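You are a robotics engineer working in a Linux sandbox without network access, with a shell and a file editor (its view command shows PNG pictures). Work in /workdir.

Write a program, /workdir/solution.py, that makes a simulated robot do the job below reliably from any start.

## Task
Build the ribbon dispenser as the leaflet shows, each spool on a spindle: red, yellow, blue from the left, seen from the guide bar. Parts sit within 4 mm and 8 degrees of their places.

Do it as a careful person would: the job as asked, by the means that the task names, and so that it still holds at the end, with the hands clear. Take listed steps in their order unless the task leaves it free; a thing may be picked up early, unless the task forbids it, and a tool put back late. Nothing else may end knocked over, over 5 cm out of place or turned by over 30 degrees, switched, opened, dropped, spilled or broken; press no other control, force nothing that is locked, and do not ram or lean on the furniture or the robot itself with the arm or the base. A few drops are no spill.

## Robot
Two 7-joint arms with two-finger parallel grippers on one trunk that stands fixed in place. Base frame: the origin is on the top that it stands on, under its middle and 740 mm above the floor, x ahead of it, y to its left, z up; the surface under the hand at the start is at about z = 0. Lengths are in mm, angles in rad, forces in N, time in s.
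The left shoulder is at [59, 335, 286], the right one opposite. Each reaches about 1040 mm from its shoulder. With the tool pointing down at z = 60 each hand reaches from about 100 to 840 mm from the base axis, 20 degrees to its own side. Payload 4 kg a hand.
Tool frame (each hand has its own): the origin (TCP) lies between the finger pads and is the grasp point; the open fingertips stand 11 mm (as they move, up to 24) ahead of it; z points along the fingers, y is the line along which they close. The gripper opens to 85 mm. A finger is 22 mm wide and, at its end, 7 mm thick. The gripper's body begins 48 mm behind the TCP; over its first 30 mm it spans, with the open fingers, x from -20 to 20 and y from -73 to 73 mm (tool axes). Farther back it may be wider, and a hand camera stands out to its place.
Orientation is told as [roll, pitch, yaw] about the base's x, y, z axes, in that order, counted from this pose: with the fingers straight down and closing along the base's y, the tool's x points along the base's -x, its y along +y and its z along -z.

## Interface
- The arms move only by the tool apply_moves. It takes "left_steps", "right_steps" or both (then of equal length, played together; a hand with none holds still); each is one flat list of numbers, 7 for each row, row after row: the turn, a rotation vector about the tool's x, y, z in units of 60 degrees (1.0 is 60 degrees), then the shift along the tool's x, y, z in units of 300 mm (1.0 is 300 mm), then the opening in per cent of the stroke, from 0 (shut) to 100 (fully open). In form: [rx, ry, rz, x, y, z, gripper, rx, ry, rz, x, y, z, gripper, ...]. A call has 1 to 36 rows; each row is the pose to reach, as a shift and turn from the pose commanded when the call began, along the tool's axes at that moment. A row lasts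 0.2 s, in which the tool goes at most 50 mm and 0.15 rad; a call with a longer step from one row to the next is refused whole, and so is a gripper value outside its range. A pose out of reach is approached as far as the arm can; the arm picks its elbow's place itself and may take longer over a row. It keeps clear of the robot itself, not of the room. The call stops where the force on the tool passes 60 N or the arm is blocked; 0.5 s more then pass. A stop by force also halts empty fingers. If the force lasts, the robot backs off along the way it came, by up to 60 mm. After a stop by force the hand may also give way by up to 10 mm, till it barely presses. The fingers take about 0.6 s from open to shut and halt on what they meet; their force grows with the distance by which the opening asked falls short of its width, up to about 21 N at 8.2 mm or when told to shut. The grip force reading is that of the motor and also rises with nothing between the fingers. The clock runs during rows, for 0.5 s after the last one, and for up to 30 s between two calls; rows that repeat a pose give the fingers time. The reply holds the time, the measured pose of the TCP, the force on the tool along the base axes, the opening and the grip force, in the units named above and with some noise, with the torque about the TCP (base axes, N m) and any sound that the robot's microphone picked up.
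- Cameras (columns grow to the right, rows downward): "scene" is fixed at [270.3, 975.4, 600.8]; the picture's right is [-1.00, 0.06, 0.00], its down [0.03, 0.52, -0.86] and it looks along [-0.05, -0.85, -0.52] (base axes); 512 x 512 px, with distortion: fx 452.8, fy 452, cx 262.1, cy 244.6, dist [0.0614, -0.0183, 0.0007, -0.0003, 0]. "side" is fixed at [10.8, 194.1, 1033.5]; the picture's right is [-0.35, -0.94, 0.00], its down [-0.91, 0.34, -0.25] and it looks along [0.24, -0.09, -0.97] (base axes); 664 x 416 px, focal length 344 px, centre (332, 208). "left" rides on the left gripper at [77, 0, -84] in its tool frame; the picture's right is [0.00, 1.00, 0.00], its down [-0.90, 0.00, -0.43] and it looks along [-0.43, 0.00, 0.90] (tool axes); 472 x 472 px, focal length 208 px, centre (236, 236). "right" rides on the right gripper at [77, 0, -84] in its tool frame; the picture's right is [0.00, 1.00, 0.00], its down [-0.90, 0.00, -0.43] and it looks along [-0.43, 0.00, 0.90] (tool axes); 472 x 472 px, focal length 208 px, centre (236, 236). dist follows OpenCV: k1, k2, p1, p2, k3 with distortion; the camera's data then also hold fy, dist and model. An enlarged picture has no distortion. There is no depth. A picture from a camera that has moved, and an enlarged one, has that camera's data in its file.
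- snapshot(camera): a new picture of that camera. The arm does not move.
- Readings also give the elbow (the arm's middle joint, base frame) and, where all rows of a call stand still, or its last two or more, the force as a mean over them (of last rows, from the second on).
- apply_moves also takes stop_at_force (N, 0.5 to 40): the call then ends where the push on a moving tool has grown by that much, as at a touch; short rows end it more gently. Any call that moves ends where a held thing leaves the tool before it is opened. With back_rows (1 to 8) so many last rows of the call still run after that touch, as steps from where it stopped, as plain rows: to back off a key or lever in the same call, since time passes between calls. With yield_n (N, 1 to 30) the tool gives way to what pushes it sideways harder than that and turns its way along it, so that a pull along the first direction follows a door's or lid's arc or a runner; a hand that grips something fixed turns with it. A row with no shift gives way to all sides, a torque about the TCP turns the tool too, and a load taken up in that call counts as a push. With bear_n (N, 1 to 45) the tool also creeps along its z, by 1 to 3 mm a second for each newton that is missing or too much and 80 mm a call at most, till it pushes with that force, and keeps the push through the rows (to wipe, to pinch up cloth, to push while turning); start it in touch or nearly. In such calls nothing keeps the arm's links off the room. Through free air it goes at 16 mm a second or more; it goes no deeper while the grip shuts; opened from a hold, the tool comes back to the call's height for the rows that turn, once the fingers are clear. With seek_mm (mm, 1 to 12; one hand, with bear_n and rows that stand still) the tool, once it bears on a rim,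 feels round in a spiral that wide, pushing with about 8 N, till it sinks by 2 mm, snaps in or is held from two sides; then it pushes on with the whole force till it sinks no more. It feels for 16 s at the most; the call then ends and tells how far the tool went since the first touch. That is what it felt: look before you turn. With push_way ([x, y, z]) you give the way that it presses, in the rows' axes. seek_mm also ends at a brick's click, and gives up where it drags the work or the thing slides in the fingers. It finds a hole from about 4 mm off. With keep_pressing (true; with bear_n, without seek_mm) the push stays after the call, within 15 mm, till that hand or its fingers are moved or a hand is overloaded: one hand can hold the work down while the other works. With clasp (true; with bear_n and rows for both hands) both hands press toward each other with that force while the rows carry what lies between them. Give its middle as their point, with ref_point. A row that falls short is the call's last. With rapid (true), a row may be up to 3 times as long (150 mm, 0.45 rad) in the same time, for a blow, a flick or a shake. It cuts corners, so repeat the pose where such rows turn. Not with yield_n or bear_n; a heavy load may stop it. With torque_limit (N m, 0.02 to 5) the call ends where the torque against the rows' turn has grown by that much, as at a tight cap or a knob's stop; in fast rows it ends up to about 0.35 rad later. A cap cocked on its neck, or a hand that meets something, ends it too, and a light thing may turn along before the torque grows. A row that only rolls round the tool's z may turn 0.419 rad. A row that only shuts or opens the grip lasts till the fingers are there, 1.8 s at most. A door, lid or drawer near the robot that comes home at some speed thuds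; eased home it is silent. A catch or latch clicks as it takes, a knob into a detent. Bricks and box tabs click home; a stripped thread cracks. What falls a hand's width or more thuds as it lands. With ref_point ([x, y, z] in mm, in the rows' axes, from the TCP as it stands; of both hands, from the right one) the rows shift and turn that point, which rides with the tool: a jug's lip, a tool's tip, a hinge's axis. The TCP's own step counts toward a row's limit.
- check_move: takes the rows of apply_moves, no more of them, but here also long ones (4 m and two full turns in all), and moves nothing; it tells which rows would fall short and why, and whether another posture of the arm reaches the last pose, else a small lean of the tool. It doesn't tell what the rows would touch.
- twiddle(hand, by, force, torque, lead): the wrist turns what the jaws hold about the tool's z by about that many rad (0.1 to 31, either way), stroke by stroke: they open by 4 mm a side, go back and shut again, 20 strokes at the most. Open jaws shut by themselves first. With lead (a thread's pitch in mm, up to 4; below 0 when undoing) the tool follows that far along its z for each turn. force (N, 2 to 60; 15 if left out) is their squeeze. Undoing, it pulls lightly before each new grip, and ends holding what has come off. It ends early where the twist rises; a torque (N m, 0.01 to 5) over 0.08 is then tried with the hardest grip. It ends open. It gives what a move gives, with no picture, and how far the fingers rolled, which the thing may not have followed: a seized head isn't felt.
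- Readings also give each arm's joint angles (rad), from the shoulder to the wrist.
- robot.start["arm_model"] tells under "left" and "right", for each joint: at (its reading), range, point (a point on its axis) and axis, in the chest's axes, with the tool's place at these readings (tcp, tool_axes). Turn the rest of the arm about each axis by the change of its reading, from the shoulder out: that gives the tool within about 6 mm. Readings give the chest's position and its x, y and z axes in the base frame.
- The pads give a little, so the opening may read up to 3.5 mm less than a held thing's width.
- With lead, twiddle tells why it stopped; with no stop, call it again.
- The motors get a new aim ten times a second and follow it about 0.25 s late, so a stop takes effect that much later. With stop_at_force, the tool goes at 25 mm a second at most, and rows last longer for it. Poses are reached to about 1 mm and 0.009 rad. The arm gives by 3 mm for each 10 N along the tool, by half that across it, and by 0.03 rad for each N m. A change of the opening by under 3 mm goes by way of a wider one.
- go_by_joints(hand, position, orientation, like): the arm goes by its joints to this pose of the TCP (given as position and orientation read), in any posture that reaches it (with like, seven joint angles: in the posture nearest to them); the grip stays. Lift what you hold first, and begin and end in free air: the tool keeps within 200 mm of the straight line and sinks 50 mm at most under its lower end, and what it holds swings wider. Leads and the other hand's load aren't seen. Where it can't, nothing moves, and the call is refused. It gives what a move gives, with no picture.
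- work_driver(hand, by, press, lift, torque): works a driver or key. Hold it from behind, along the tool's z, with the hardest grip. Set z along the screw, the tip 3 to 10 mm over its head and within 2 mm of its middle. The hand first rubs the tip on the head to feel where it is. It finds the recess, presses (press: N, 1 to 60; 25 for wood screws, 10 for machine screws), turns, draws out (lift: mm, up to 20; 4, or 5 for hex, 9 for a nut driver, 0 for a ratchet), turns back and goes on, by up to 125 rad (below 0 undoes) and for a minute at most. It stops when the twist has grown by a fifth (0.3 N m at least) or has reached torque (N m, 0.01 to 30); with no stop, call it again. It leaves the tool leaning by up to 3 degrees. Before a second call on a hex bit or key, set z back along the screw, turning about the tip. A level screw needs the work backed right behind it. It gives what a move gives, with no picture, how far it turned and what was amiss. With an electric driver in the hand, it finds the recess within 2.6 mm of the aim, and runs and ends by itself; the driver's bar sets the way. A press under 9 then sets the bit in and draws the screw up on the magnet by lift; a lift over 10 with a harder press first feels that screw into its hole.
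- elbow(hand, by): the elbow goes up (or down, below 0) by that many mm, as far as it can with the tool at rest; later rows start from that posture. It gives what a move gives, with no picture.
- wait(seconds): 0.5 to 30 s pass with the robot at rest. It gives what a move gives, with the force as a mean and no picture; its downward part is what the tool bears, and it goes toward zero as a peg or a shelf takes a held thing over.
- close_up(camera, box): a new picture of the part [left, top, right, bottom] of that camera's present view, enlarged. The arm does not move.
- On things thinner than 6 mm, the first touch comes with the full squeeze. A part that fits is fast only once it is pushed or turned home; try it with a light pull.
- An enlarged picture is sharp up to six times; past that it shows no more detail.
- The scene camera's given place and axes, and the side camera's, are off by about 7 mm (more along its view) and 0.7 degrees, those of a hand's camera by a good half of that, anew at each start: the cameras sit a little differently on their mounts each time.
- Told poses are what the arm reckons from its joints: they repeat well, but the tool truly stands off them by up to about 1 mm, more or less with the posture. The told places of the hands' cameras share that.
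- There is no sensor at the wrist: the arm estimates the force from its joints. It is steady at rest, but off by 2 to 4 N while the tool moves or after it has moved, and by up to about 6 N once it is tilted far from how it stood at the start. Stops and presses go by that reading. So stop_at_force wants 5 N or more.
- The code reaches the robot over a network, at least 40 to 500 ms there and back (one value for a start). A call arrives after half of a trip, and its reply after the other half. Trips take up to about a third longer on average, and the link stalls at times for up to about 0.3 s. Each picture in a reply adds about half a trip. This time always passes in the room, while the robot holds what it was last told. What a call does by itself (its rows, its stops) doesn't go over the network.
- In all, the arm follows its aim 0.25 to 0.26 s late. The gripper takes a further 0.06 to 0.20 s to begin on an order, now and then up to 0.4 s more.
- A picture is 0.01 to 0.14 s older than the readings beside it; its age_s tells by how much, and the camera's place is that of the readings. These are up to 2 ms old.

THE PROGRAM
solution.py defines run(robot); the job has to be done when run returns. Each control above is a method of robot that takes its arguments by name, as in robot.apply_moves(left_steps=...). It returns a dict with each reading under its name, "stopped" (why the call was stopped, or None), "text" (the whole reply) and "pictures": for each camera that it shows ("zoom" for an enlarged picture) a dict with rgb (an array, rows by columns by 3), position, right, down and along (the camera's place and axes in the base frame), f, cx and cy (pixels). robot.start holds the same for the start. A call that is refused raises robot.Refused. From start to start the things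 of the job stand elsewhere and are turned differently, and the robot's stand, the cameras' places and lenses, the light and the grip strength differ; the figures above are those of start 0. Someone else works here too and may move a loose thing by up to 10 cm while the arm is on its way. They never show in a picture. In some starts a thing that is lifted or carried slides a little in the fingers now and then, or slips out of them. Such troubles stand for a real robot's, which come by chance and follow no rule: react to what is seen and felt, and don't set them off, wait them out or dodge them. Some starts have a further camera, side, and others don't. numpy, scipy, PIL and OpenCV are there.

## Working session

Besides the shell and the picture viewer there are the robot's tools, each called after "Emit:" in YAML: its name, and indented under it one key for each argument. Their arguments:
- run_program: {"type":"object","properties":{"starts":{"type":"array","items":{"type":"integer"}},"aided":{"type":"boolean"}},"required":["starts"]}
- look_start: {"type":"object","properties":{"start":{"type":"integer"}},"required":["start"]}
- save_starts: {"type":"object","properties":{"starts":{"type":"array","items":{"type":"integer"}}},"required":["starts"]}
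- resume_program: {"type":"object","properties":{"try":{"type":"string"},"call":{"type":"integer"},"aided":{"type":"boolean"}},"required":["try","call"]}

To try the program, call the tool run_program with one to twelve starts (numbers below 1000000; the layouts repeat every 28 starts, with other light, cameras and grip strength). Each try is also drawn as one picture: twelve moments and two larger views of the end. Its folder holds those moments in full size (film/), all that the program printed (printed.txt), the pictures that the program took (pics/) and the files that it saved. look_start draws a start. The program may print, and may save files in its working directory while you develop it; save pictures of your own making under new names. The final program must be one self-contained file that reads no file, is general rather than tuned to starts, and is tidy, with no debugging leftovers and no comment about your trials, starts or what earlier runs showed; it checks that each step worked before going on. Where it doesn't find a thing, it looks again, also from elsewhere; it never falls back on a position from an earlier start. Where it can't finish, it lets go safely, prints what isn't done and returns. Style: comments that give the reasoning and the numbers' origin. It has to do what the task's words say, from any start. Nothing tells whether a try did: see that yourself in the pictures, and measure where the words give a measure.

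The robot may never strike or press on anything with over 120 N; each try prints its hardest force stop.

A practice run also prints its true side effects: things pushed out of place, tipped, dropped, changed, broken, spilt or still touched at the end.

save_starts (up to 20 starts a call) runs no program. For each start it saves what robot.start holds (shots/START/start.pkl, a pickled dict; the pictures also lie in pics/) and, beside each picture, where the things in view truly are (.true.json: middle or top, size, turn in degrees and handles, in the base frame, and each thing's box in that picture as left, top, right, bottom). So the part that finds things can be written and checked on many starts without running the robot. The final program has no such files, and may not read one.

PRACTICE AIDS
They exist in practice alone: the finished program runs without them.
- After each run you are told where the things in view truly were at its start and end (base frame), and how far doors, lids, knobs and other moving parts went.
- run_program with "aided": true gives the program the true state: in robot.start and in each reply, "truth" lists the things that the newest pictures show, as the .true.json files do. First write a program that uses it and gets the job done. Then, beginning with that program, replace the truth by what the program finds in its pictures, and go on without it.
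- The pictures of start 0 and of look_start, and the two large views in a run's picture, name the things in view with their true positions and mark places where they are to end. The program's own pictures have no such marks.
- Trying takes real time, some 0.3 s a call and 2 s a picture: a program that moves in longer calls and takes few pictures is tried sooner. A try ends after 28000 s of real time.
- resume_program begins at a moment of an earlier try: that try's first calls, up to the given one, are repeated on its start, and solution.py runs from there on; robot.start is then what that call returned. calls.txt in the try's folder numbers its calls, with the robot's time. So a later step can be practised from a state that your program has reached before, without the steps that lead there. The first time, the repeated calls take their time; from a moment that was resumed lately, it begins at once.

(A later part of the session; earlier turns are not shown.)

```bash
cd /workdir; cat src/70_job.py
```

```text
# ----------------------------------------------------------------------------------------------
# The job, in the leaflet's order: four cheeks, the red, yellow and blue spool, the guide bar.
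# ----------------------------------------------------------------------------------------------

CHEEK_SEATS = [shift(x, 0, SLOT_FLOOR) for x in SLOT_X]
SPOOL_BAYS = {colour: shift(x, AXLE_Y, AXLE_Z - 0.5) for colour, x in BAY_X.items()}    # hanging on the spindle
BAR_SEAT = shift(0, BAR_Y, BAR_Z)
# The bar is let go 7 mm deep in the notches, tipped forward: so the hind finger clears the spool.
BAR_RELEASE = shift(0, BAR_Y, 49) @ turn(x=8 * DEG) @ shift(z=9.9)
BASE_DOUBT = (3, 3, 1, 0.004, 0.004, 0.03)
UNREACHABLE = 100.0


class Lost(Trouble):
    """A thing is not where it was last seen."""

    def __init__(self, thing):
        super().__init__(f"the {thing.name} is not where it was")
        self.thing = thing


class Builder(Workplace):
    def __init__(self, robot):
        super().__init__(robot)
        self.free_slots = list(CHEEK_SEATS)

    # ---- taking and letting go ----

    def holder(self):
        return next((hand for hand in self.hands if hand.load is not None), None)

    def step(self, hand, goal, what, **options):
        why = hand.move(goal, **options)
        if why:
            raise Trouble(f"{what}: {why}")

    def sight(self, hand, thing, doubt=ON_TABLE, view=None):
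        """Measure the thing, which must be about where the plan took it to be."""
        before = thing.pose
        if not self.measure(hand, thing, doubt, view=view):
            raise Lost(thing)
        if apart(before, thing.pose)[0] > 6:
            raise Trouble(f"the {thing.name} has moved")

    def take(self, plan):
        hand, part, grasp, way = plan.hand, plan.part, plan.grasp, plan.pick
        note("take", part.name, hand.side, plan.cost, slant_of(way.at) / DEG, slant_of(plan.place.at) / DEG)
        tool = inverse(part.pose) @ way.at
        self.go(hand, way.empty_posture)
        for corner in way.empty[::-1]:      # someone may have moved it meanwhile
            self.step(hand, shift(*corner) @ part.pose @ tool, "coming down", opening=grasp.opening, rest=2)
            self.sight(hand, part)
        at = part.pose @ tool
        self.step(hand, at, f"reaching round the {part.name}", stop_at_force=12)
        hand.grip(0)
        note("width", hand.width, twist_between(at, hand.pose))
        if not -4 < hand.width - grasp.width < 4:       # the pads give by up to 3.5 mm
            hand.grip(grasp.opening)
            raise Lost(part)
        for thing in [part, *part.riders]:
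            self.scene.things.remove(thing)
        for thing in self.scene.things:
            thing.riders = [rider for rider in thing.riders if rider is not part]
        part.pose = at @ inverse(grasp.tool)
        part.move_to(inverse(hand.pose) @ part.pose)
        hand.load, hand.grasp = part, grasp
        for corner in way.loaded:
            self.step(hand, shift(*corner) @ at, f"lifting the {part.name}", step=20)

    def bring(self, hand, anchor, seats):
        """Carry the load to just before one of the seats on the anchor, looking at both on the way.

        Returns the seat's number, the way, and the load's pose there in the anchor's frame.
        """
        grasp = hand.grasp._replace(tool=inverse(hand.load.pose))
        ways = [best_way(self.scene, hand, hand.load, anchor.pose @ seat, grasp, True) for seat in seats]
        number = next((k for k, way in enumerate(ways) if way is not None), None)
        if number is None:
            raise Trouble(f"the {hand.load.name} can't be put in its place as it is held")
        way = ways[number]
        seat = inverse(anchor.pose) @ way.at @ hand.load.pose
        self.go(hand, way.loaded_posture)
        for corner in way.loaded[::-1]:
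            goal = shift(*corner) @ anchor.pose @ seat @ inverse(hand.load.pose)
            self.step(hand, goal, "coming down", step=20, rest=2)
            self.sight_both(hand, anchor)
        return number, way, seat

    def sight_both(self, hand, anchor):
        """Load and anchor in one picture: the camera's errors then cancel between them."""
        view = hand.look(np.vstack([hand.held()[0].bounds(5), anchor.bounds(3)]))
        if not self.measure_load(hand, view):
            raise Trouble(f"the {hand.load.name} does not sit in the fingers as it should")
        self.sight(hand, anchor, BASE_DOUBT, view)

    def miss(self, hand, anchor, seat):
        """By how much the load is off its seat, along the anchor's axes."""
        return (inverse(anchor.pose) @ hand.pose @ hand.load.pose)[:3, 3] - seat[:3, 3]

    def let_go(self, hand, way):
        part = hand.load
        part.move_to(hand.pose @ part.pose)
        for thing in [part, *part.riders]:
            thing.pose = levelled(thing.pose) if thing.shape in ROUND else thing.pose
            self.scene.things.append(thing)
        hand.load = None
        hand.grip(hand.grasp.release)
        at = hand.aim
        for corner in way.empty:
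            self.step(hand, shift(*corner) @ at, "drawing back", step=20)
        return part

    def lower(self, hand, seat, over):
        """Lower the load into its seat in the base; `over` is how far up it is free of the rim.

        The clearances are a few tenths of a mm, so where it lands on the rim the hand feels round.
        """
        for attempt in range(3):
            goal = self.base.pose @ seat @ inverse(hand.load.pose)
            self.step(hand, shift(z=over) @ goal, "lining up", step=20, rest=1)
            why = hand.move(shift(z=-0.7) @ goal, step=5, stop_at_force=8)
            note("lower", why, self.miss(hand, self.base, seat), hand.force)
            if self.miss(hand, self.base, seat)[2] > 2.5:
                why = hand.follow([hand.aim] * 2, bear_n=10, seek_mm=3, push_way=(-hand.aim[2, :3]).tolist())
                hand.aim = hand.pose
                note("seek", why, self.miss(hand, self.base, seat), hand.force)
            if self.miss(hand, self.base, seat)[2] < 2.5:
                return
            self.step(hand, shift(z=over + 6) @ goal, "backing off", step=20, rest=2)
            self.sight_both(hand, self.base)
        raise Trouble(f"the {hand.load.name} does not go into its place")

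    def off_seat(self, hand, part, seat):
        """Look at a part that was let go: (mm, rad) from its seat, or None if it isn't near it."""
        hand.move(hand.aim, rest=1)
        view = hand.look(np.vstack([part.bounds(8), self.base.bounds()]))
        self.measure(hand, self.base, BASE_DOUBT, view=view)
        part.pose = self.base.pose @ seat
        fit = fit_edges(part.shape, part.pose, [view], (1, 1, 4, 0.03, 0.03, 0.02), self.others(part),
                        [(0, 0, 9, 0, 0, 0), (0, 0, 0, *0.08 * part.pose[:3, 1])])
        off = twist_between(part.shape.middle_of(part.pose), part.shape.middle_of(fit.pose))
        note("seated", part.name, round(fit.support, 2), fit.count, off * (1, 1, 1, 1e3, 1e3, 1e3))
        if fit.support < GOOD_SUPPORT:
            return None
        return np.linalg.norm(off[:3]), np.linalg.norm(off[3:])

    def confirm(self, hand, part, seat):
        off = self.off_seat(hand, part, seat)
        if off is None or off[0] > 3 or off[1] > 5 * DEG:
            raise Hopeless(f"the {part.name} does not sit in its place")

    # ---- the steps ----

    def cheek_plans(self, base_pose):
        """The plans that fill the free slots at the least cost in all, cheapest first."""
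        targets = [base_pose @ seat for seat in self.free_slots]
        plans = [best_plans(self.scene, self.hands, cheek, targets) for cheek in self.named("cheek")]
        costs = np.array([[UNREACHABLE if plan is None else plan.cost for plan in row] for row in plans])
        pairs = sorted(zip(*linear_sum_assignment(costs)), key=lambda pair: costs[pair])
        return [(costs[row, column], plans[row][column], column) for row, column in pairs]

    def choose_front(self):
        """Both long sides of the base are alike, so the front is the one that suits the hands best."""
        def cost(pose):
            jobs = [(self.named(f"{colour} spool")[0], bay) for colour, bay in SPOOL_BAYS.items()]
            plans = [best_plans(self.scene, self.hands, part, [pose @ seat])[0]
                     for part, seat in jobs + [(self.named("bar")[0], BAR_RELEASE)]]
            total = sum(UNREACHABLE if plan is None else plan.cost for plan in plans) + sum(
                entry[0] for entry in self.cheek_plans(pose))
            note("front", total)
            return total
        self.base.pose = min((self.base.pose @ turn(z=flip) for flip in FLIPS), key=cost)

    def fetch(self, parts, target):
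        plans = [best_plans(self.scene, self.hands, part, [target])[0] for part in parts]
        plans = [plan for plan in plans if plan is not None]
        if not plans:
            raise Hopeless(f"no hand can bring the {parts[0].name} to its place")
        self.take(min(plans, key=lambda plan: plan.cost))

    def set_cheek(self):
        if self.holder() is None:
            _, plan, slot = self.cheek_plans(self.base.pose)[0]
            if plan is None:
                raise Hopeless("no hand can bring a cheek to its slot")
            self.free_slots.insert(0, self.free_slots.pop(slot))
            self.take(plan)
        hand = self.holder()
        number, way, seat = self.bring(hand, self.base, self.free_slots)
        self.lower(hand, seat, 15)
        cheek = self.let_go(hand, way)
        self.confirm(hand, cheek, seat)
        self.scene.things.remove(cheek)     # from now on it counts as a part of the base
        self.base.shape = self.base.shape.joined(CHEEK, self.free_slots.pop(number))

    def thread_spindle(self, spool):
        if self.holder() is None:
            taken = [rider for thing in self.scene.things if thing.shape in ROUND for rider in thing.riders]
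            self.fetch([part for part in self.named("spindle") if part not in taken], spool.pose)
        hand = self.holder()
        _, way, seat = self.bring(hand, spool, [np.eye(4)])
        goal = spool.pose @ seat @ inverse(hand.load.pose)
        self.step(hand, shift(*way.loaded[0] * 0.9) @ goal, "lining up", rest=1)
        for attempt in range(3):
            why = hand.move(shift(z=-0.2) @ spool.pose @ seat @ inverse(hand.load.pose), step=5, stop_at_force=8, rest=2)
            view = hand.look(spool.bounds(12))
            self.measure(hand, spool, BASE_DOUBT, 12, view)
            self.measure_load(hand, view)
            note("thread", why, self.miss(hand, spool, seat), hand.force)
            if abs(self.miss(hand, spool, seat)[0]) < 1:
                spool.riders = [self.let_go(hand, way)]
                return
        raise Trouble(f"the spindle does not go into the {spool.name}")

    def hang_spool(self, spool, bay):
        if self.holder() is None:
            self.fetch([spool], self.base.pose @ bay)
        hand = self.holder()
        _, way, seat = self.bring(hand, self.base, [bay])
        # The spindle has 1 mm of play between the cheeks' ribs, the spool 2 mm between the cheeks.
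        stick_out = (inverse(spool.pose) @ spool.riders[0].pose)[0, 3]
        note("stick out", stick_out)
        self.lower(hand, seat @ shift(-np.clip(stick_out, -1.2, 1.2)), 46)
        self.let_go(hand, way)
        self.confirm(hand, spool, bay)
        self.base.riders.append(spool)

    def lay_bar(self, bar):
        if self.holder() is None:
            self.fetch([bar], self.base.pose @ BAR_RELEASE)
        hand = self.holder()
        _, way, seat = self.bring(hand, self.base, [BAR_RELEASE])
        self.lower(hand, seat, 11)
        self.let_go(hand, way)
        self.confirm(hand, bar, BAR_SEAT)
        self.base.riders.append(bar)

    def next_step(self):
        if self.free_slots:
            return self.set_cheek
        for colour, bay in SPOOL_BAYS.items():
            spool = self.parts[f"{colour} spool"]
            if spool not in self.base.riders:
                if not spool.riders:
                    return functools.partial(self.thread_spindle, spool)
                return functools.partial(self.hang_spool, spool, bay)
        if self.parts["bar"] not in self.base.riders:
            return functools.partial(self.lay_bar, self.parts["bar"])
        return None

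    def build(self):
        self.survey()
        self.parts = {thing.name: thing for thing in self.scene.things}
        self.choose_front()
        while (step := self.next_step()) is not None:
            step()


def run(robot):
    builder = Builder(robot)
    try:
        builder.build()
    except (Trouble, Hopeless) as trouble:
        note("END", trouble)
        print(f"Not finished: {trouble}.")
        for hand in builder.hands:
            if not hand.parked():
                hand.look()
                hand.move(shift(z=60) @ hand.aim); hand.look()
```

```bash
cd /workdir; cat src/05_dev.py src/10_geom.py src/20_shapes.py
```

```text
NOTES=[]; FINDS=[]; VERBOSE=[False]
def note(*a):
    import numpy as np
    f=lambda x: np.array2string(np.asarray(x,float),precision=2,suppress_small=True,max_line_width=200) if isinstance(x,(np.ndarray,float,np.floating)) else str(x)
    line=' '.join(f(x) for x in a)
    try: line='[%d] '%len(_REC[0].log)+line
    except Exception: pass
    NOTES.append(line)
    if VERBOSE[0]: print(line)
def note_find(score,fit): FINDS.append((round(float(score),2),round(float(fit.support),2),fit.count,fit.pose))
import collections
import functools
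import itertools

import cv2
import numpy as np
from scipy.ndimage import gaussian_filter1d, maximum_filter, maximum_filter1d
from scipy.optimize import least_squares, linear_sum_assignment
from scipy.sparse.csgraph import dijkstra
from scipy.spatial import ConvexHull, cKDTree
from scipy.spatial.distance import cdist
from scipy.spatial.transform import Rotation

# ----------------------------------------------------------------------------------------------
# Rigid poses: 4 x 4 matrices, lengths in mm.
# ----------------------------------------------------------------------------------------------

DEG = np.pi / 180
UP = np.array([0.0, 0.0, 1.0])


def frame(rotation=None, origin=(0, 0, 0)):
    pose = np.eye(4)
    if rotation is not None:
        pose[:3, :3] = rotation
    pose[:3, 3] = origin
    return pose


def shift(x=0.0, y=0.0, z=0.0):
    return frame(None, (x, y, z))


def turn(x=0.0, y=0.0, z=0.0):
    """The pose that turns by this rotation vector."""
    return frame(cv2.Rodrigues(np.array([x, y, z], float))[0])


def inverse(pose):
    return frame(pose[:3, :3].T, -pose[:3, :3].T @ pose[:3, 3])


def apply(pose, points):
    return np.asarray(points, float) @ pose[:3, :3].T + pose[:3, 3]


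def rotation_vector(rotation):
    return Rotation.from_matrix(rotation[:3, :3]).as_rotvec()


def nudged(pose, twist):
    """The pose shifted by twist[:3] and turned about its own origin by twist[3:], in outer axes."""
    return frame(turn(*twist[3:])[:3, :3] @ pose[:3, :3], pose[:3, 3] + twist[:3])


def twist_between(start, end):
    """The twist with which nudged() takes start to end."""
    return np.r_[end[:3, 3] - start[:3, 3], rotation_vector(end[:3, :3] @ start[:3, :3].T)]


def apart(a, b):
    """Distance (mm) and angle (rad) between two poses."""
    twist = twist_between(a, b)
    return np.linalg.norm(twist[:3]), np.linalg.norm(twist[3:])


def unit(vector):
    return vector / np.maximum(np.linalg.norm(vector, axis=-1, keepdims=True), 1e-9)


def heading(pose):
    return np.arctan2(pose[1, 0], pose[0, 0])


def on_table(x, y, yaw, z=0.0):
    return shift(x, y, z) @ turn(z=yaw)


# ----------------------------------------------------------------------------------------------
# The things. Sizes were measured on enlarged pictures of the parts. Every part's x axis runs
# along the dispenser, y from the guide bar to the back and z up, so that in the finished
# dispenser all parts have the axes of the base.
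# ----------------------------------------------------------------------------------------------

SLOT_X = (-72.0, -24.0, 24.0, 72.0)     # slots are 14.5 x 84.5 for cheeks of 14 x 84
SLOT_FLOOR, BASE_TOP = 10.0, 22.0
BAY_X = {"red": -48.0, "yellow": 0.0, "blue": 48.0}     # left to right, seen from the bar (-y)
AXLE_Y, AXLE_Z = 12.0, 68.0             # a spindle lying on the floors of the cheeks' pockets
BAR_Y, BAR_Z = -31.0, 52.0              # the bar's middle, on the floors of the front notches
SPOOL_SEATS, SPOOL_SEAT_Z = (-88.0, 0.0, 88.0), 38.0
SPINDLE_SEATS, SPINDLE_SEAT_Z = (-45.0, 0.0, 45.0), 20.0


def box_corners(low, high):
    return np.array(list(itertools.product(*zip(low, high))), float)


class Shape:
    """Convex solids (what hides and collides) and edges (what shows in a picture)."""

    def __init__(self, colour=None):
        self.colour = colour
        self.pieces, self.solids, self.corners = [], [], np.zeros((0, 3))
        self.lines, self.rings, self.drums = [], [], []

    def solid(self, corners):
        corners = np.array(corners, float)
        self.pieces.append(corners)
        self.solids.append(np.unique(ConvexHull(corners).equations.round(5), axis=0))
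        self.corners = np.vstack([self.corners, corners])

    def path(self, points, closed=True):
        points = np.array(points, float)
        self.lines += list(zip(points, np.roll(points, -1, 0)))[:None if closed else -1]

    def block(self, low, high):
        self.solid(box_corners(low, high))

    def box(self, low, high):
        self.block(low, high)
        pairs = itertools.combinations(box_corners(low, high), 2)
        self.lines += [(a, b) for a, b in pairs if (a != b).sum() == 1]

    def slab(self, x0, x1, profile):
        self.solid([(x, y, z) for x in (x0, x1) for y, z in profile])

    def drum(self, radius, x0, x1, outline=True):
        angle = np.arange(20) * np.pi / 10
        self.slab(x0, x1, radius * np.c_[np.cos(angle), np.sin(angle)])
        if outline:
            self.drums.append((radius, x0, x1))

    def joined(self, other, pose):
        """This shape with the solids and straight edges of another one added."""
        both = Shape(self.colour)
        for corners in self.pieces + [apply(pose, corners) for corners in other.pieces]:
            both.solid(corners)
        both.lines = self.lines + [tuple(apply(pose, line)) for line in other.lines]
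        return both

    def middle(self):
        return (self.corners.min(0) + self.corners.max(0)) / 2

    def middle_of(self, pose):
        return pose @ shift(*self.middle)

    def radius(self):
        return np.linalg.norm(self.corners - self.middle, axis=1).max()

    def filling(self):
        """Points spread evenly through the inside, its outer skin included."""
        low, high = self.corners.min(0) + 0.3, self.corners.max(0) - 0.3
        step = max(3.0, self.radius / 12)
        axes = [np.linspace(a, b, int((b - a) / step) + 2) for a, b in zip(low, high)]
        points = np.stack(np.meshgrid(*axes), -1).reshape(-1, 3)
        return points[self.distance(points) < 0]

    def distance(self, points):
        """Signed distance; beside a corner it comes out too small, which is the safe side."""
        return np.min([(points @ s[:, :3].T + s[:, 3]).max(-1) for s in self.solids], axis=0)

    def hides(self, points, eye, inset=0.3):
        """Which of the points a solid hides from the eye. The inset spares the shape's own skin."""
        hidden = np.zeros(len(points), bool)
        for planes in self.solids:
            rate = (eye - points) @ planes[:, :3].T
            rate[np.abs(rate) < 1e-9] = 1e-9
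            cross = -(points @ planes[:, :3].T + planes[:, 3] + inset) / rate
            hidden |= np.where(rate < 0, cross, 0).max(1) < np.where(rate > 0, cross, 1).min(1)
        return hidden

    def edge_points(self, eye, step):
        """Points and directions along the edges and, for this eye, the outlines of round parts."""
        lines = list(self.lines)
        for radius, x0, x1 in self.drums:
            toward = np.arctan2(eye[2], eye[1])
            half = np.arccos(min(1.0, radius / (np.hypot(eye[1], eye[2]) + 1e-9)))
            for angle in (toward - half, toward + half):
                y, z = radius * np.cos(angle), radius * np.sin(angle)
                lines.append((np.array([x0, y, z]), np.array([x1, y, z])))
        starts, ends = np.array(lines).transpose(1, 0, 2)
        counts = np.maximum(1, np.linalg.norm(ends - starts, axis=1) / step).astype(int)
        which = np.repeat(np.arange(len(lines)), counts)
        share = np.concatenate([np.arange(1, n + 1) / (n + 1) for n in counts])
        points = [starts[which] + (ends - starts)[which] * share[:, None]]
        along = [unit(ends - starts)[which]]
        for radius, x in self.rings:
            angle = np.linspace(0, 2 * np.pi, max(8, int(2 * np.pi * radius / step)), endpoint=False)
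            points.append(np.c_[0 * angle + x, radius * np.cos(angle), radius * np.sin(angle)])
            along.append(np.c_[0 * angle, -np.sin(angle), np.cos(angle)])
        return np.vstack(points), np.vstack(along)


def base_shape():
    shape = Shape("walnut")
    for z, side in itertools.product((0, BASE_TOP), (-1, 1)):   # the rounded corners are left out
        shape.path([(-89, side * 56, z), (89, side * 56, z)], False)
        shape.path([(side * 96, -49, z), (side * 96, 49, z)], False)
    for x, z in itertools.product(SLOT_X, (SLOT_FLOOR, BASE_TOP)):
        shape.path([(x + a * 7.25, b * 42.25, z) for a, b in ((-1, -1), (1, -1), (1, 1), (-1, 1))])
    shape.block((-96, -56, 0), (96, 56, SLOT_FLOOR))
    shape.block((-96, -56, 0), (96, -42.25, BASE_TOP))
    shape.block((-96, 42.25, 0), (96, 56, BASE_TOP))
    for x0, x1 in zip(np.r_[-96, np.add(SLOT_X, 7.25)], np.r_[np.add(SLOT_X, -7.25), 96]):
        shape.block((x0, -56, 0), (x1, 56, BASE_TOP))
    return shape


def cheek_shape():
    """Origin under the middle of the foot. A 3.2 mm rib parts the two spindle pockets."""
    shape = Shape("white")
    back = [(42, 0), (42, 60), (32, 74)]
    pocket = [(21.4, 74), (18.4, 68), (18.4, 52), (5.6, 52), (5.6, 68), (2.6, 74)]
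    slope = [(-8, 74), (-21, 46)]
    notch = [(-25.1, 46), (-26.6, 43.5), (-26.6, 32), (-35.4, 32), (-35.4, 43.5), (-36.9, 46)]
    front = [(-42, 46), (-42, 0)]
    for y, z in back + slope + notch + front:
        shape.path([(-7, y, z), (7, y, z)], False)
    for side in (-1, 1):
        shape.path([(side * 7, y, z) for y, z in back + pocket + slope + notch + front])
        shape.path([(side * 1.6, y, z) for y, z in pocket])
        for y, z in pocket:
            shape.path([(side * 1.6, y, z), (side * 7, y, z)], False)
    shape.block((-7, -42, 0), (7, 42, 32))
    shape.block((-7, -18, 0), (7, 42, 52))
    shape.block((-1.6, -8, 0), (1.6, 32, 74))
    shape.slab(-7, 7, [(-35.4, 0)] + notch[4:] + front)
    shape.slab(-7, 7, [(-26.6, 0), (0, 0), (0, 46)] + notch[:2])
    shape.slab(-7, 7, [(-21, 0), (5.6, 0)] + pocket[4:] + slope)
    shape.slab(-7, 7, [(18.4, 0)] + back + pocket[:2])
    return shape


def spool_shape(colour):
    shape = Shape(colour)
    shape.drum(26.5, -12.5, 12.5)
    for side in (-1, 1):
        shape.drum(28, side * 12.5, side * 15)
        shape.rings += [(28, side * 12.5), (26.5, side * 12.5)]
        shape.rings += [(radius, side * 15) for radius in (28, 23, 11, 6.75)]
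    return shape


def spindle_shape():
    shape = Shape("steel")
    shape.drum(6, -20, 20)
    shape.drum(4.5, -21.5, 21.5, outline=False)
    shape.rings += [(6, -20), (6, 20), (4.5, -21.5), (4.5, 21.5)]
    return shape


def bar_shape():
    shape = Shape("brass")
    shape.box((-80.4, -3.8, -9.9), (80.4, 3.8, 9.9))
    shape.box((-87, -8.8, -9.9), (-80.4, 8.8, 9.9))
    shape.box((80.4, -8.8, -9.9), (87, 8.8, 9.9))
    return shape


def rest_shape(half_size, seats, rail_y, top):
    """A board with two 5 mm rails across it for each seat; x is along the seated part's axis."""
    shape = Shape("beech")
    x, y, z = half_size
    shape.box((-x, -y, 0), (x, y, z))
    for seat, side in itertools.product(seats, (-1, 1)):
        shape.box((-x, seat + side * rail_y - 2.5, z), (x, seat + side * rail_y + 2.5, top))
    return shape


def leaflet_shape():
    """The leaning board, facing -y, with the wedge that its prop fills."""
    shape = Shape("print")
    shape.path([(-210, -96, 4), (210, -96, 4), (210, 69, 265), (-210, 69, 265)])
    shape.slab(-210, 210, [(-96, 0), (-96, 4), (69, 265), (72, 263), (97, 0)])
    return shape


def mast_shape():
    """The trunk's mast between the arms, in the base frame: foot, bracket and leaning pole."""
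    shape = Shape()
    angle = np.arange(12) * np.pi / 6
    ring = np.c_[np.cos(angle), np.sin(angle), 0 * angle]
    shape.solid(np.vstack([48 * ring, 48 * ring + 55 * UP, 36 * ring + 88 * UP]))
    shape.block((-140, -24, 80), (73, 24, 114))
    shape.solid(np.vstack([24 * ring + (-17, 0, 95), 24 * ring + (-190, 0, 1000)]))
    return shape


BASE, CHEEK, SPINDLE, BAR = base_shape(), cheek_shape(), spindle_shape(), bar_shape()
SPOOLS = {colour: spool_shape(colour) for colour in BAY_X}
SPOOL_REST = rest_shape((35, 120, 10), SPOOL_SEATS, 20.5, 15)
SPINDLE_REST = rest_shape((13, 65, 14), SPINDLE_SEATS, 9.5, 19)
LEAFLET = leaflet_shape()


class Thing:
    def __init__(self, name, shape, pose):
        self.name, self.shape, self.pose = name, shape, pose
        self.riders = []        # things that lie on it or in it

    def move_to(self, pose):
        for rider in self.riders:
            rider.move_to(pose @ inverse(self.pose) @ rider.pose)
        self.pose = pose

    @property
    def middle(self):
        return apply(self.pose, self.shape.middle)

    def bounds(self, spare=0.0):
        """The corners of a box round it."""
        corners = self.shape.corners
        return apply(self.pose, box_corners(corners.min(0) - spare, corners.max(0) + spare))

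    def distance(self, points):
        return self.shape.distance(apply(inverse(self.pose), points))

    def hides(self, points, eye, inset=0.3):
        back = inverse(self.pose)
        return self.shape.hides(apply(back, points), apply(back, eye), inset)


MAST = Thing("mast", mast_shape(), np.eye(4))


# ----------------------------------------------------------------------------------------------
# The hand, in its tool frame, measured on pictures taken by the other hand.
# ----------------------------------------------------------------------------------------------

STROKE = 85.0
PAD_HALF_WIDTH = 11.0


def tip_ahead(width):
    """How far the fingertips stand ahead of the TCP: they swing on 57 mm links."""
    return 11.0 + np.sqrt(57.0 ** 2 - (width / 2 - 5.0) ** 2) - np.sqrt(57.0 ** 2 - 37.5 ** 2)


@functools.lru_cache(maxsize=None)
def hand_shape(width):
    """The fingers at this opening and the palm. The camera and the wrist are balls of the arm."""
    shape = Shape()
    gap, tip = width / 2, tip_ahead(width)
    elbow = 68.5 + 5.5 * np.sin(width / STROKE * 2.2)       # the outer link's upper joint
    for side in (-1, 1):
        def link(half, profile):
            shape.slab(-half, half, [(side * y, z) for y, z in profile])
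        link(PAD_HALF_WIDTH, itertools.product((gap, gap + 7), (tip, tip - 38)))
        link(8, [(gap + 7, tip - 6), (gap + 12, tip - 6), (gap + 14, tip - 11),
                 (gap + 14, tip - 40), (gap + 7, tip - 40)])
        link(15, [(gap + 1, tip - 38), (gap + 14, tip - 37), (gap + 28, tip - 41),
                  (gap + 36, tip - 46), (gap + 30, tip - 57), (gap + 1, tip - 50)])
        link(15, [(gap + 36, tip - 46), (gap + 22, tip - 54), (elbow - 14, -88),
                  (elbow, -80), (elbow, -66)])
        link(19.5, [(gap + 1, tip - 52), (gap + 14, tip - 52), (19, -88), (6, -82)])
    shape.slab(-19.5, 19.5, [(-18, -48), (18, -48), (40, -72), (40, -100), (-40, -100), (-40, -72)])
    return shape


@functools.lru_cache(maxsize=None)
def hand_points(width):
    """Points on the hand: close together on the fingers' ends, sparse farther back."""
    gap, tip = width / 2, tip_ahead(width)
    points = [hand_shape(width).corners, hand_shape(width).filling]
    for side in (-1, 1):
        for half, y0, y1, lowest in ((PAD_HALF_WIDTH, 0, 7, 0), (8, 7, 14, 9)):
            grid = np.meshgrid(np.linspace(-half, half, 6), side * (gap + np.linspace(y0, y1, 3)),
                               tip - np.linspace(lowest, 38, 10))
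            points.append(np.stack(grid, -1).reshape(-1, 3))
    return np.vstack(points)
```

```bash
cd /workdir; cat src/30_view.py src/35_find.py
```

```text
# ----------------------------------------------------------------------------------------------
# Pictures, and fitting a shape's edges to them.
# ----------------------------------------------------------------------------------------------


class View:
    """A picture with its camera. `blockers` are the robot's own parts that may stand in it."""

    def __init__(self, picture, camera=None, blockers=(), balls=np.zeros((0, 4))):
        self.rgb = np.ascontiguousarray(picture["rgb"])
        self.size = np.array(self.rgb.shape[1::-1])
        self.f = float(picture["f"])
        self.centre = np.array([picture["cx"], picture["cy"]], float) - 0.5
        axes = np.transpose([picture["right"], picture["down"], picture["along"]])
        self.told = frame(Rotation.from_matrix(axes).as_matrix(), picture["position"])
        self.camera = self.told if camera is None else camera
        self.blockers, self.balls = list(blockers), balls

    @property
    def eye(self):
        return self.camera[:3, 3]

    def depth(self, points):
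        return (points - self.eye) @ self.camera[:3, 2]

    def scale(self, point):
        """Pixels for a mm at this point."""
        return self.f / max(self.depth(point), 30.0)

    def project(self, points):
        local = (points - self.eye) @ self.camera[:3, :3]
        return local[..., :2] / np.maximum(local[..., 2:], 1e-3) * self.f + self.centre

    def contains(self, pixels, margin=3):
        return ((pixels >= margin) & (pixels <= self.size - 1 - margin)).all(-1)

    def cover(self, things, spare):
        """Mask of the pixels that the things cover, grown by `spare` pixels."""
        mask = np.zeros(self.rgb.shape[:2], np.uint8)
        for thing in things:
            for corners in thing.shape.pieces:
                corners = apply(thing.pose, corners)
                corners = corners[self.depth(corners) > 5]
                if len(corners) > 2:
                    pixels = np.clip(self.project(corners), -2e4, 2e4).round().astype(np.int32)
                    cv2.fillConvexPoly(mask, cv2.convexHull(pixels), 1)
        return cv2.dilate(mask, np.ones((2 * spare + 1,) * 2, np.uint8)) > 0

    def blocked(self):
        """Mask of the pixels that the robot covers, with 1.5 mm to spare round the fingers."""
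        mask = self.cover(self.blockers, int(self.f / 120 * 1.5)).astype(np.uint8)
        for ball in self.balls:
            away = np.linalg.norm(ball[:3] - self.eye)
            if self.depth(ball[:3]) > ball[3]:
                axis = (ball[:3] - self.eye) / away
                u = unit(np.cross(axis, self.camera[:3, 0] + 0.1))
                angle = np.arange(12)[:, None] * np.pi / 6
                rim = ball[:3] + 1.12 * ball[3] * (np.cos(angle) * u + np.sin(angle) * np.cross(axis, u))
                cv2.fillConvexPoly(mask, np.clip(self.project(rim), -2e4, 2e4).astype(np.int32), 1)
        return mask > 0

    def open_at(self, points):
        """Pixels of the points, and which of them are in the picture and clear of the robot."""
        pixels = self.project(points)
        seen = self.contains(pixels)
        column, row = np.moveaxis(pixels[seen].round().astype(int), -1, 0)
        seen[seen] = ~self.blocked[row, column]
        return pixels, seen

    def smooth(self):
        """A root evens out the contrast between dark wood and bright plastic."""
        return cv2.GaussianBlur(np.sqrt(self.rgb.astype(np.float32) + 12) * 20, (0, 0), 0.8)

    def grain(self):
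        """The slope that the picture's grain alone gives."""
        return float(np.median(np.linalg.norm(np.diff(self.smooth[::4], axis=1), axis=2)))


def lookup(image, pixels):
    """The image's values at fractional pixels of any array shape."""
    flat = pixels.reshape(-1, 2).astype(np.float32)
    padded = np.resize(flat, (len(flat) // 1024 + 1, 1024, 2))
    values = cv2.remap(image, padded, None, cv2.INTER_LINEAR, borderMode=cv2.BORDER_REPLICATE)
    return values.reshape(-1, *image.shape[2:])[:len(flat)].reshape(pixels.shape[:-1] + image.shape[2:])


class Traces:
    """A shape's visible edge points in one view, with the picture's slope across each of them."""

    STEP = 0.5      # pixels between the samples across an edge

    def __init__(self, view, shape, pose, others, reach, spacing=4.0):
        middle = apply(pose, shape.middle)
        scale = view.scale(middle)
        eye = apply(inverse(pose), view.eye)
        local, along = shape.edge_points(eye, max(spacing / scale, shape.radius / 60))
        points = apply(pose, local)
        pixels, keep = view.open_at(points)
        tangent = view.project(apply(pose, local + 0.1 * along)) - pixels
        keep &= np.linalg.norm(tangent, axis=1) > 0.025 * scale     # not seen end-on
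        keep[keep] = ~shape.hides(local[keep], eye)
        for other in others:
            if keep.any():
                keep[keep] = ~other.hides(points[keep], view.eye)
        self.view, self.local, self.pixels = view, local[keep], pixels[keep]
        tangent = unit(tangent[keep])
        self.normal = tangent[:, ::-1] * (1, -1)
        self.offsets = np.arange(-np.ceil(reach) - 1, np.ceil(reach) + 1.1, self.STEP)
        across = self.pixels[:, None] + self.offsets[:, None] * self.normal[:, None]
        profile = sum(lookup(view.smooth, across + k * tangent[:, None]) for k in (-1.5, 0, 1.5)) / 3
        self.slope = np.linalg.norm(profile[:, 2:] - profile[:, :-2], axis=2)
        self.offsets = self.offsets[1:-1]
        self.faint = 0.7 + 1.3 * view.grain
        # Two edges within 3 pixels blur into one line that lies on neither.
        self.lone = np.ones(len(self.local), bool)
        a, b = cKDTree(self.pixels).query_pairs(spacing, output_type="ndarray").T
        gap = np.abs(((self.pixels[a] - self.pixels[b]) * self.normal[a]).sum(1))
        crowded = (gap > 0.6) & (gap < 3)
        self.lone[a[crowded]] = self.lone[b[crowded]] = False

    def rates(self, pose):
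        """Pixels across the edge for each unit of the six parts of a twist of the pose."""
        view, points = self.view, apply(pose, self.local)
        ray = (view.project(points) - view.centre) / view.f
        pull = np.c_[self.normal, -(self.normal * ray).sum(1)] * (view.f / view.depth(points))[:, None]
        pull = pull @ view.camera[:3, :3].T
        return np.c_[pull, np.cross(points - pose[:3, 3], pull)]

    def moved(self, pose):
        """How far across its edge each point lies at another pose, in pixels."""
        return ((self.view.project(apply(pose, self.local)) - self.pixels) * self.normal).sum(1)

    def peaks(self):
        """Where the slope peaks, to a fraction of a pixel, and how clearly (0 to 1)."""
        left, mid, right = self.slope[:, :-2], self.slope[:, 1:-1], self.slope[:, 2:]
        is_peak = (mid >= left) & (mid > right) & (mid > self.faint)
        # A sharpened picture has faint echoes beside each strong edge.
        is_peak &= mid > 0.3 * maximum_filter1d(mid, 13, axis=1)
        place = self.offsets[1:-1] + self.STEP / 2 * (left - right) / np.minimum(left - 2 * mid + right, -1e-6)
        return place, is_peak * np.minimum(mid / (4 * self.faint), 1.0)

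    def misses(self, pose, tolerance):
        """For each point the way to the likeliest edge in the picture, and that edge's weight."""
        place, clarity = self.peaks
        miss = place - self.moved(pose)[:, None]
        weight = clarity * np.maximum(1 - (miss / tolerance) ** 2, 0) ** 2
        rows, best = np.arange(len(miss)), weight.argmax(1)
        return miss[rows, best], weight[rows, best]


Fit = collections.namedtuple("Fit", "pose support count variance")


def best_nudge(traces, pose, freedom, steps=9):
    """Try a grid over the twists (rows of `freedom`); the one that lays most points on edges wins."""
    grid = np.array(list(itertools.product(np.linspace(-1, 1, steps), repeat=len(freedom))))
    twists, score = grid @ freedom, -0.02 * (grid ** 2).sum(1)
    count = sum(len(trace.local) for trace in traces)
    for trace in traces:
        rates = trace.rates(pose)
        blur = np.abs(rates @ freedom.T).mean() / (steps - 1) / trace.STEP
        _, clarity = trace.peaks
        near = gaussian_filter1d(clarity, 1.5 + blur, axis=1) * (1.5 + blur) * 2.5
        index = ((twists @ rates.T - trace.offsets[1]) / trace.STEP).round().astype(int)
        index = np.clip(index, 0, near.shape[1] - 1)
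        score += np.minimum(near, 1)[np.arange(len(rates)), index].sum(1) / count
    return nudged(pose, twists[score.argmax()])


def fit_edges(shape, pose, views, doubt, others=(), search=None):
    """Fit the pose to the pictures' edges.

    doubt: how far the pose may be off, as the standard deviations of the six parts of a twist, or
    as six twists in rows. search: up to four twists over which a grid is tried first.
    The fit's support is the share of the visible edge points that lie on an edge in the pictures,
    its variance the covariance of the twist by which it may still be off.
    """
    doubt = np.diag(doubt) if np.ndim(doubt) == 1 else doubt
    stiffness = np.linalg.inv(doubt.T @ doubt)
    start = pose

    def traces_at(reach_mm, least_pixels, spacing=4.0):
        middle = apply(pose, shape.middle)
        found = [Traces(view, shape, pose, others, reach_mm * view.scale(middle) + least_pixels, spacing)
                 for view in views if view.depth(middle) > 40]
        return [trace for trace in found if len(trace.local) > 3]

    if search is not None:
        for share in (1.0, 0.35):
            freedom = np.array(search) * share
            reach = np.linalg.norm(freedom[:, :3].sum(0)) + shape.radius * np.linalg.norm(freedom[:, 3:])
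            traces = traces_at(reach, 3, 6.0)
            if traces:
                pose = best_nudge(traces, pose, freedom, 11 if len(freedom) < 4 else 7)
    for tolerance_mm, least_pixels in ((1.2, 2.5), (0.5, 2.0), (0.1, 1.5)):
        traces = traces_at(tolerance_mm, least_pixels + 1)
        if not traces:
            return Fit(start, 0.0, 0, doubt.T @ doubt)
        for _ in range(4):
            # A line's points share their errors, so each counts as if it were off by a pixel.
            normal, pull = stiffness.copy(), stiffness @ twist_between(pose, start)
            for trace in traces:
                tolerance = tolerance_mm * trace.view.scale(pose[:3, 3]) + least_pixels
                miss, weight = trace.misses(pose, tolerance)
                weight = weight * np.where(trace.lone, 1.0, 0.15)
                rates = trace.rates(pose)
                normal += rates.T @ (rates * weight[:, None])
                pull += rates.T @ (weight * miss)
            pose = nudged(pose, np.linalg.solve(normal, pull))
    on_edge = np.concatenate([trace.misses(pose, 2.0)[1] > 0.15 for trace in traces])
    return Fit(pose, on_edge.mean(), len(on_edge), np.linalg.inv(normal))


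# ----------------------------------------------------------------------------------------------
# Finding things: sort the pixels by colour, let all pictures vote on which places in space hold
# that colour, slide the shape over the votes, and let its edges confirm the best places.
# ----------------------------------------------------------------------------------------------

# Warmth (log red over blue) and greenness, counted from the table's colour in the same picture,
# which takes the camera's colour cast out. Paler tones are what blur makes of a narrow ribbon.
HUES = [("table", 0.0, 0.0), ("white", 0.27, -0.01), ("walnut", 0.57, -0.09), ("beech", 0.58, 0.0),
        ("brass", 0.85, 0.11), ("yellow", 1.1, 0.22), ("red", 1.1, -0.47), ("red", 0.8, -0.3),
        ("blue", -0.4, -0.01)]
ALIKE = {"brass": ("brass", "yellow", "beech"), "yellow": ("yellow", "brass"), "steel": ("white",),
         "print": [name for name, _, _ in HUES[1:]]}
CELL = 4.0


@functools.lru_cache(maxsize=32)
def hue_names(view):
    """For each pixel of a whole view, the name of the nearest of the HUES."""
    red, green, blue = np.log(cv2.GaussianBlur(view.rgb.astype(np.float32), (0, 0), 0.7) + 4).transpose(2, 0, 1)
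    warmth, greenness = red - blue - 0.2 * green, green - (red + blue) / 2      # shade is bluer
    # The table is the coldest of the large surfaces.
    table = ~view.blocked & (warmth < np.percentile(warmth[~view.blocked], 12) + 0.06)
    warmth, greenness = warmth - np.median(warmth[table]), greenness - np.median(greenness[table])
    nearest = np.argmin([(warmth - w) ** 2 + (3 * (greenness - g)) ** 2 for _, w, g in HUES], axis=0)
    return np.array([name for name, _, _ in HUES])[nearest]


def votes(view, colour, known):
    """Two pictures: each pixel's vote for or against this colour, and whether it may vote."""
    names = hue_names(view)
    vote = np.isin(names, ALIKE.get(colour, colour)) - 1.0 * (names == "table")
    valid = ~view.blocked & ~(view.cover(known, 1) & (names != "table"))
    valid[[0, -1]] = valid[:, [0, -1]] = False
    return np.dstack([vote * valid, valid]).astype(np.float32)


def layers(shape, stance):
    """Heights at which a shape that rests in this stance is compared with the votes."""
    heights = apply(stance, shape.corners)[:, 2]
    low, high = heights.min(), min(heights.max(), 130.0)
    count = 2 if high - low < 25 else 4
    return low + (high - low) * (np.arange(count) + 0.5) / count


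def stencil(shape, stance, height, cell):
    """The shape's cut at this height counts for, a halo round the cut counts against."""
    steps = np.arange(-int(shape.radius * 1.1 / cell) - 5, int(shape.radius * 1.1 / cell) + 6) * cell
    points = np.stack(np.meshgrid(steps, steps, [height]), -1)[:, :, 0]
    distance = shape.distance(apply(inverse(stance), points))
    inside, halo = distance < 0.5, (distance > 1.5 * cell) & (distance < 3.6 * cell)
    return (inside / max(inside.sum(), 1) - 0.5 * halo / halo.sum()).astype(np.float32)


def likely_poses(shape, stance, views, known, area):
    """(score, pose) for the best places and headings of the shape in this stance; 1.5 is perfect."""
    cell = CELL * (2.5 if shape is LEAFLET else 1)
    xs, ys = (np.arange(low, high, cell) for low, high in zip(*area))
    ballots = [votes(view, shape.colour, known) for view in views]
    headings = np.arange(0, 360, 360 / np.clip(round(shape.radius / cell / 2) * 8, 24, 72))
    scores = np.zeros((len(headings), len(ys), len(xs)), np.float32)
    heights = layers(shape, stance)
    for height in heights:
        points = np.stack(np.meshgrid(xs, ys, [height]), -1)[:, :, 0]
        # A near view, which shows more detail, has the louder voice.
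        tally = sum(lookup(ballot, view.project(points)) * np.minimum(
            view.f / np.linalg.norm(points - view.eye, axis=2, keepdims=True), 1.0) ** 2
            for view, ballot in zip(views, ballots))
        opinion = (tally[..., 0] / (tally[..., 1] + 0.05)).astype(np.float32)
        pattern = stencil(shape, stance, height, cell)
        middle = (len(pattern) // 2,) * 2
        for score, degrees in zip(scores, headings):
            turned = cv2.warpAffine(pattern, cv2.getRotationMatrix2D(middle, -degrees, 1), pattern.shape)
            score += cv2.filter2D(opinion, -1, turned, borderType=cv2.BORDER_CONSTANT) / len(heights)
    peaks = np.argwhere((scores == maximum_filter(scores, (5, 7, 7), mode="wrap")) & (scores > 0.3))
    found = [(scores[k, j, i], on_table(xs[i], ys[j], headings[k] * DEG) @ stance) for k, j, i in peaks]
    found = sorted(found, key=lambda entry: -entry[0])[:6]
    if found and shape in SPOOLS.values():      # a blob of ribbon hardly tells which way it faces
        found = found[:2] + [(found[0][0], found[0][1] @ turn(*(stance[2, :3] * k * np.pi / 8))) for k in range(1, 8)]
    return found


def slide_twists(reach, angle):
    """Twists along the table and about the vertical, for the grid search of fit_edges."""
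    return [(reach, 0, 0, 0, 0, 0), (0, reach, 0, 0, 0, 0), (0, 0, 0, 0, 0, angle)]


def find(shape, stances, views, known, area, least_support):
    """The best pose of the shape in the area (two corners), or None if nothing there is like it."""
    best, best_merit = None, 1.0
    for stance in stances:
        for score, pose in likely_poses(shape, stance, views, known, area):
            if shape is LEAFLET and pose[:2, 1] @ pose[:2, 3] < 0:      # it faces the robot
                continue
            reach = 7.0 + shape.radius / 20
            fit = fit_edges(shape, pose, views, (reach, reach, 0.5, 0.005, 0.005, 0.15), known,
                            slide_twists(reach, min(0.25, 1.3 * reach / shape.radius)))
            merit = score + fit.support * fit.count / (fit.count + shape.radius / 3)
            note_find(score, fit)
            if merit > best_merit and fit.support > least_support:
                best, best_merit = fit.pose, merit
    return best
```

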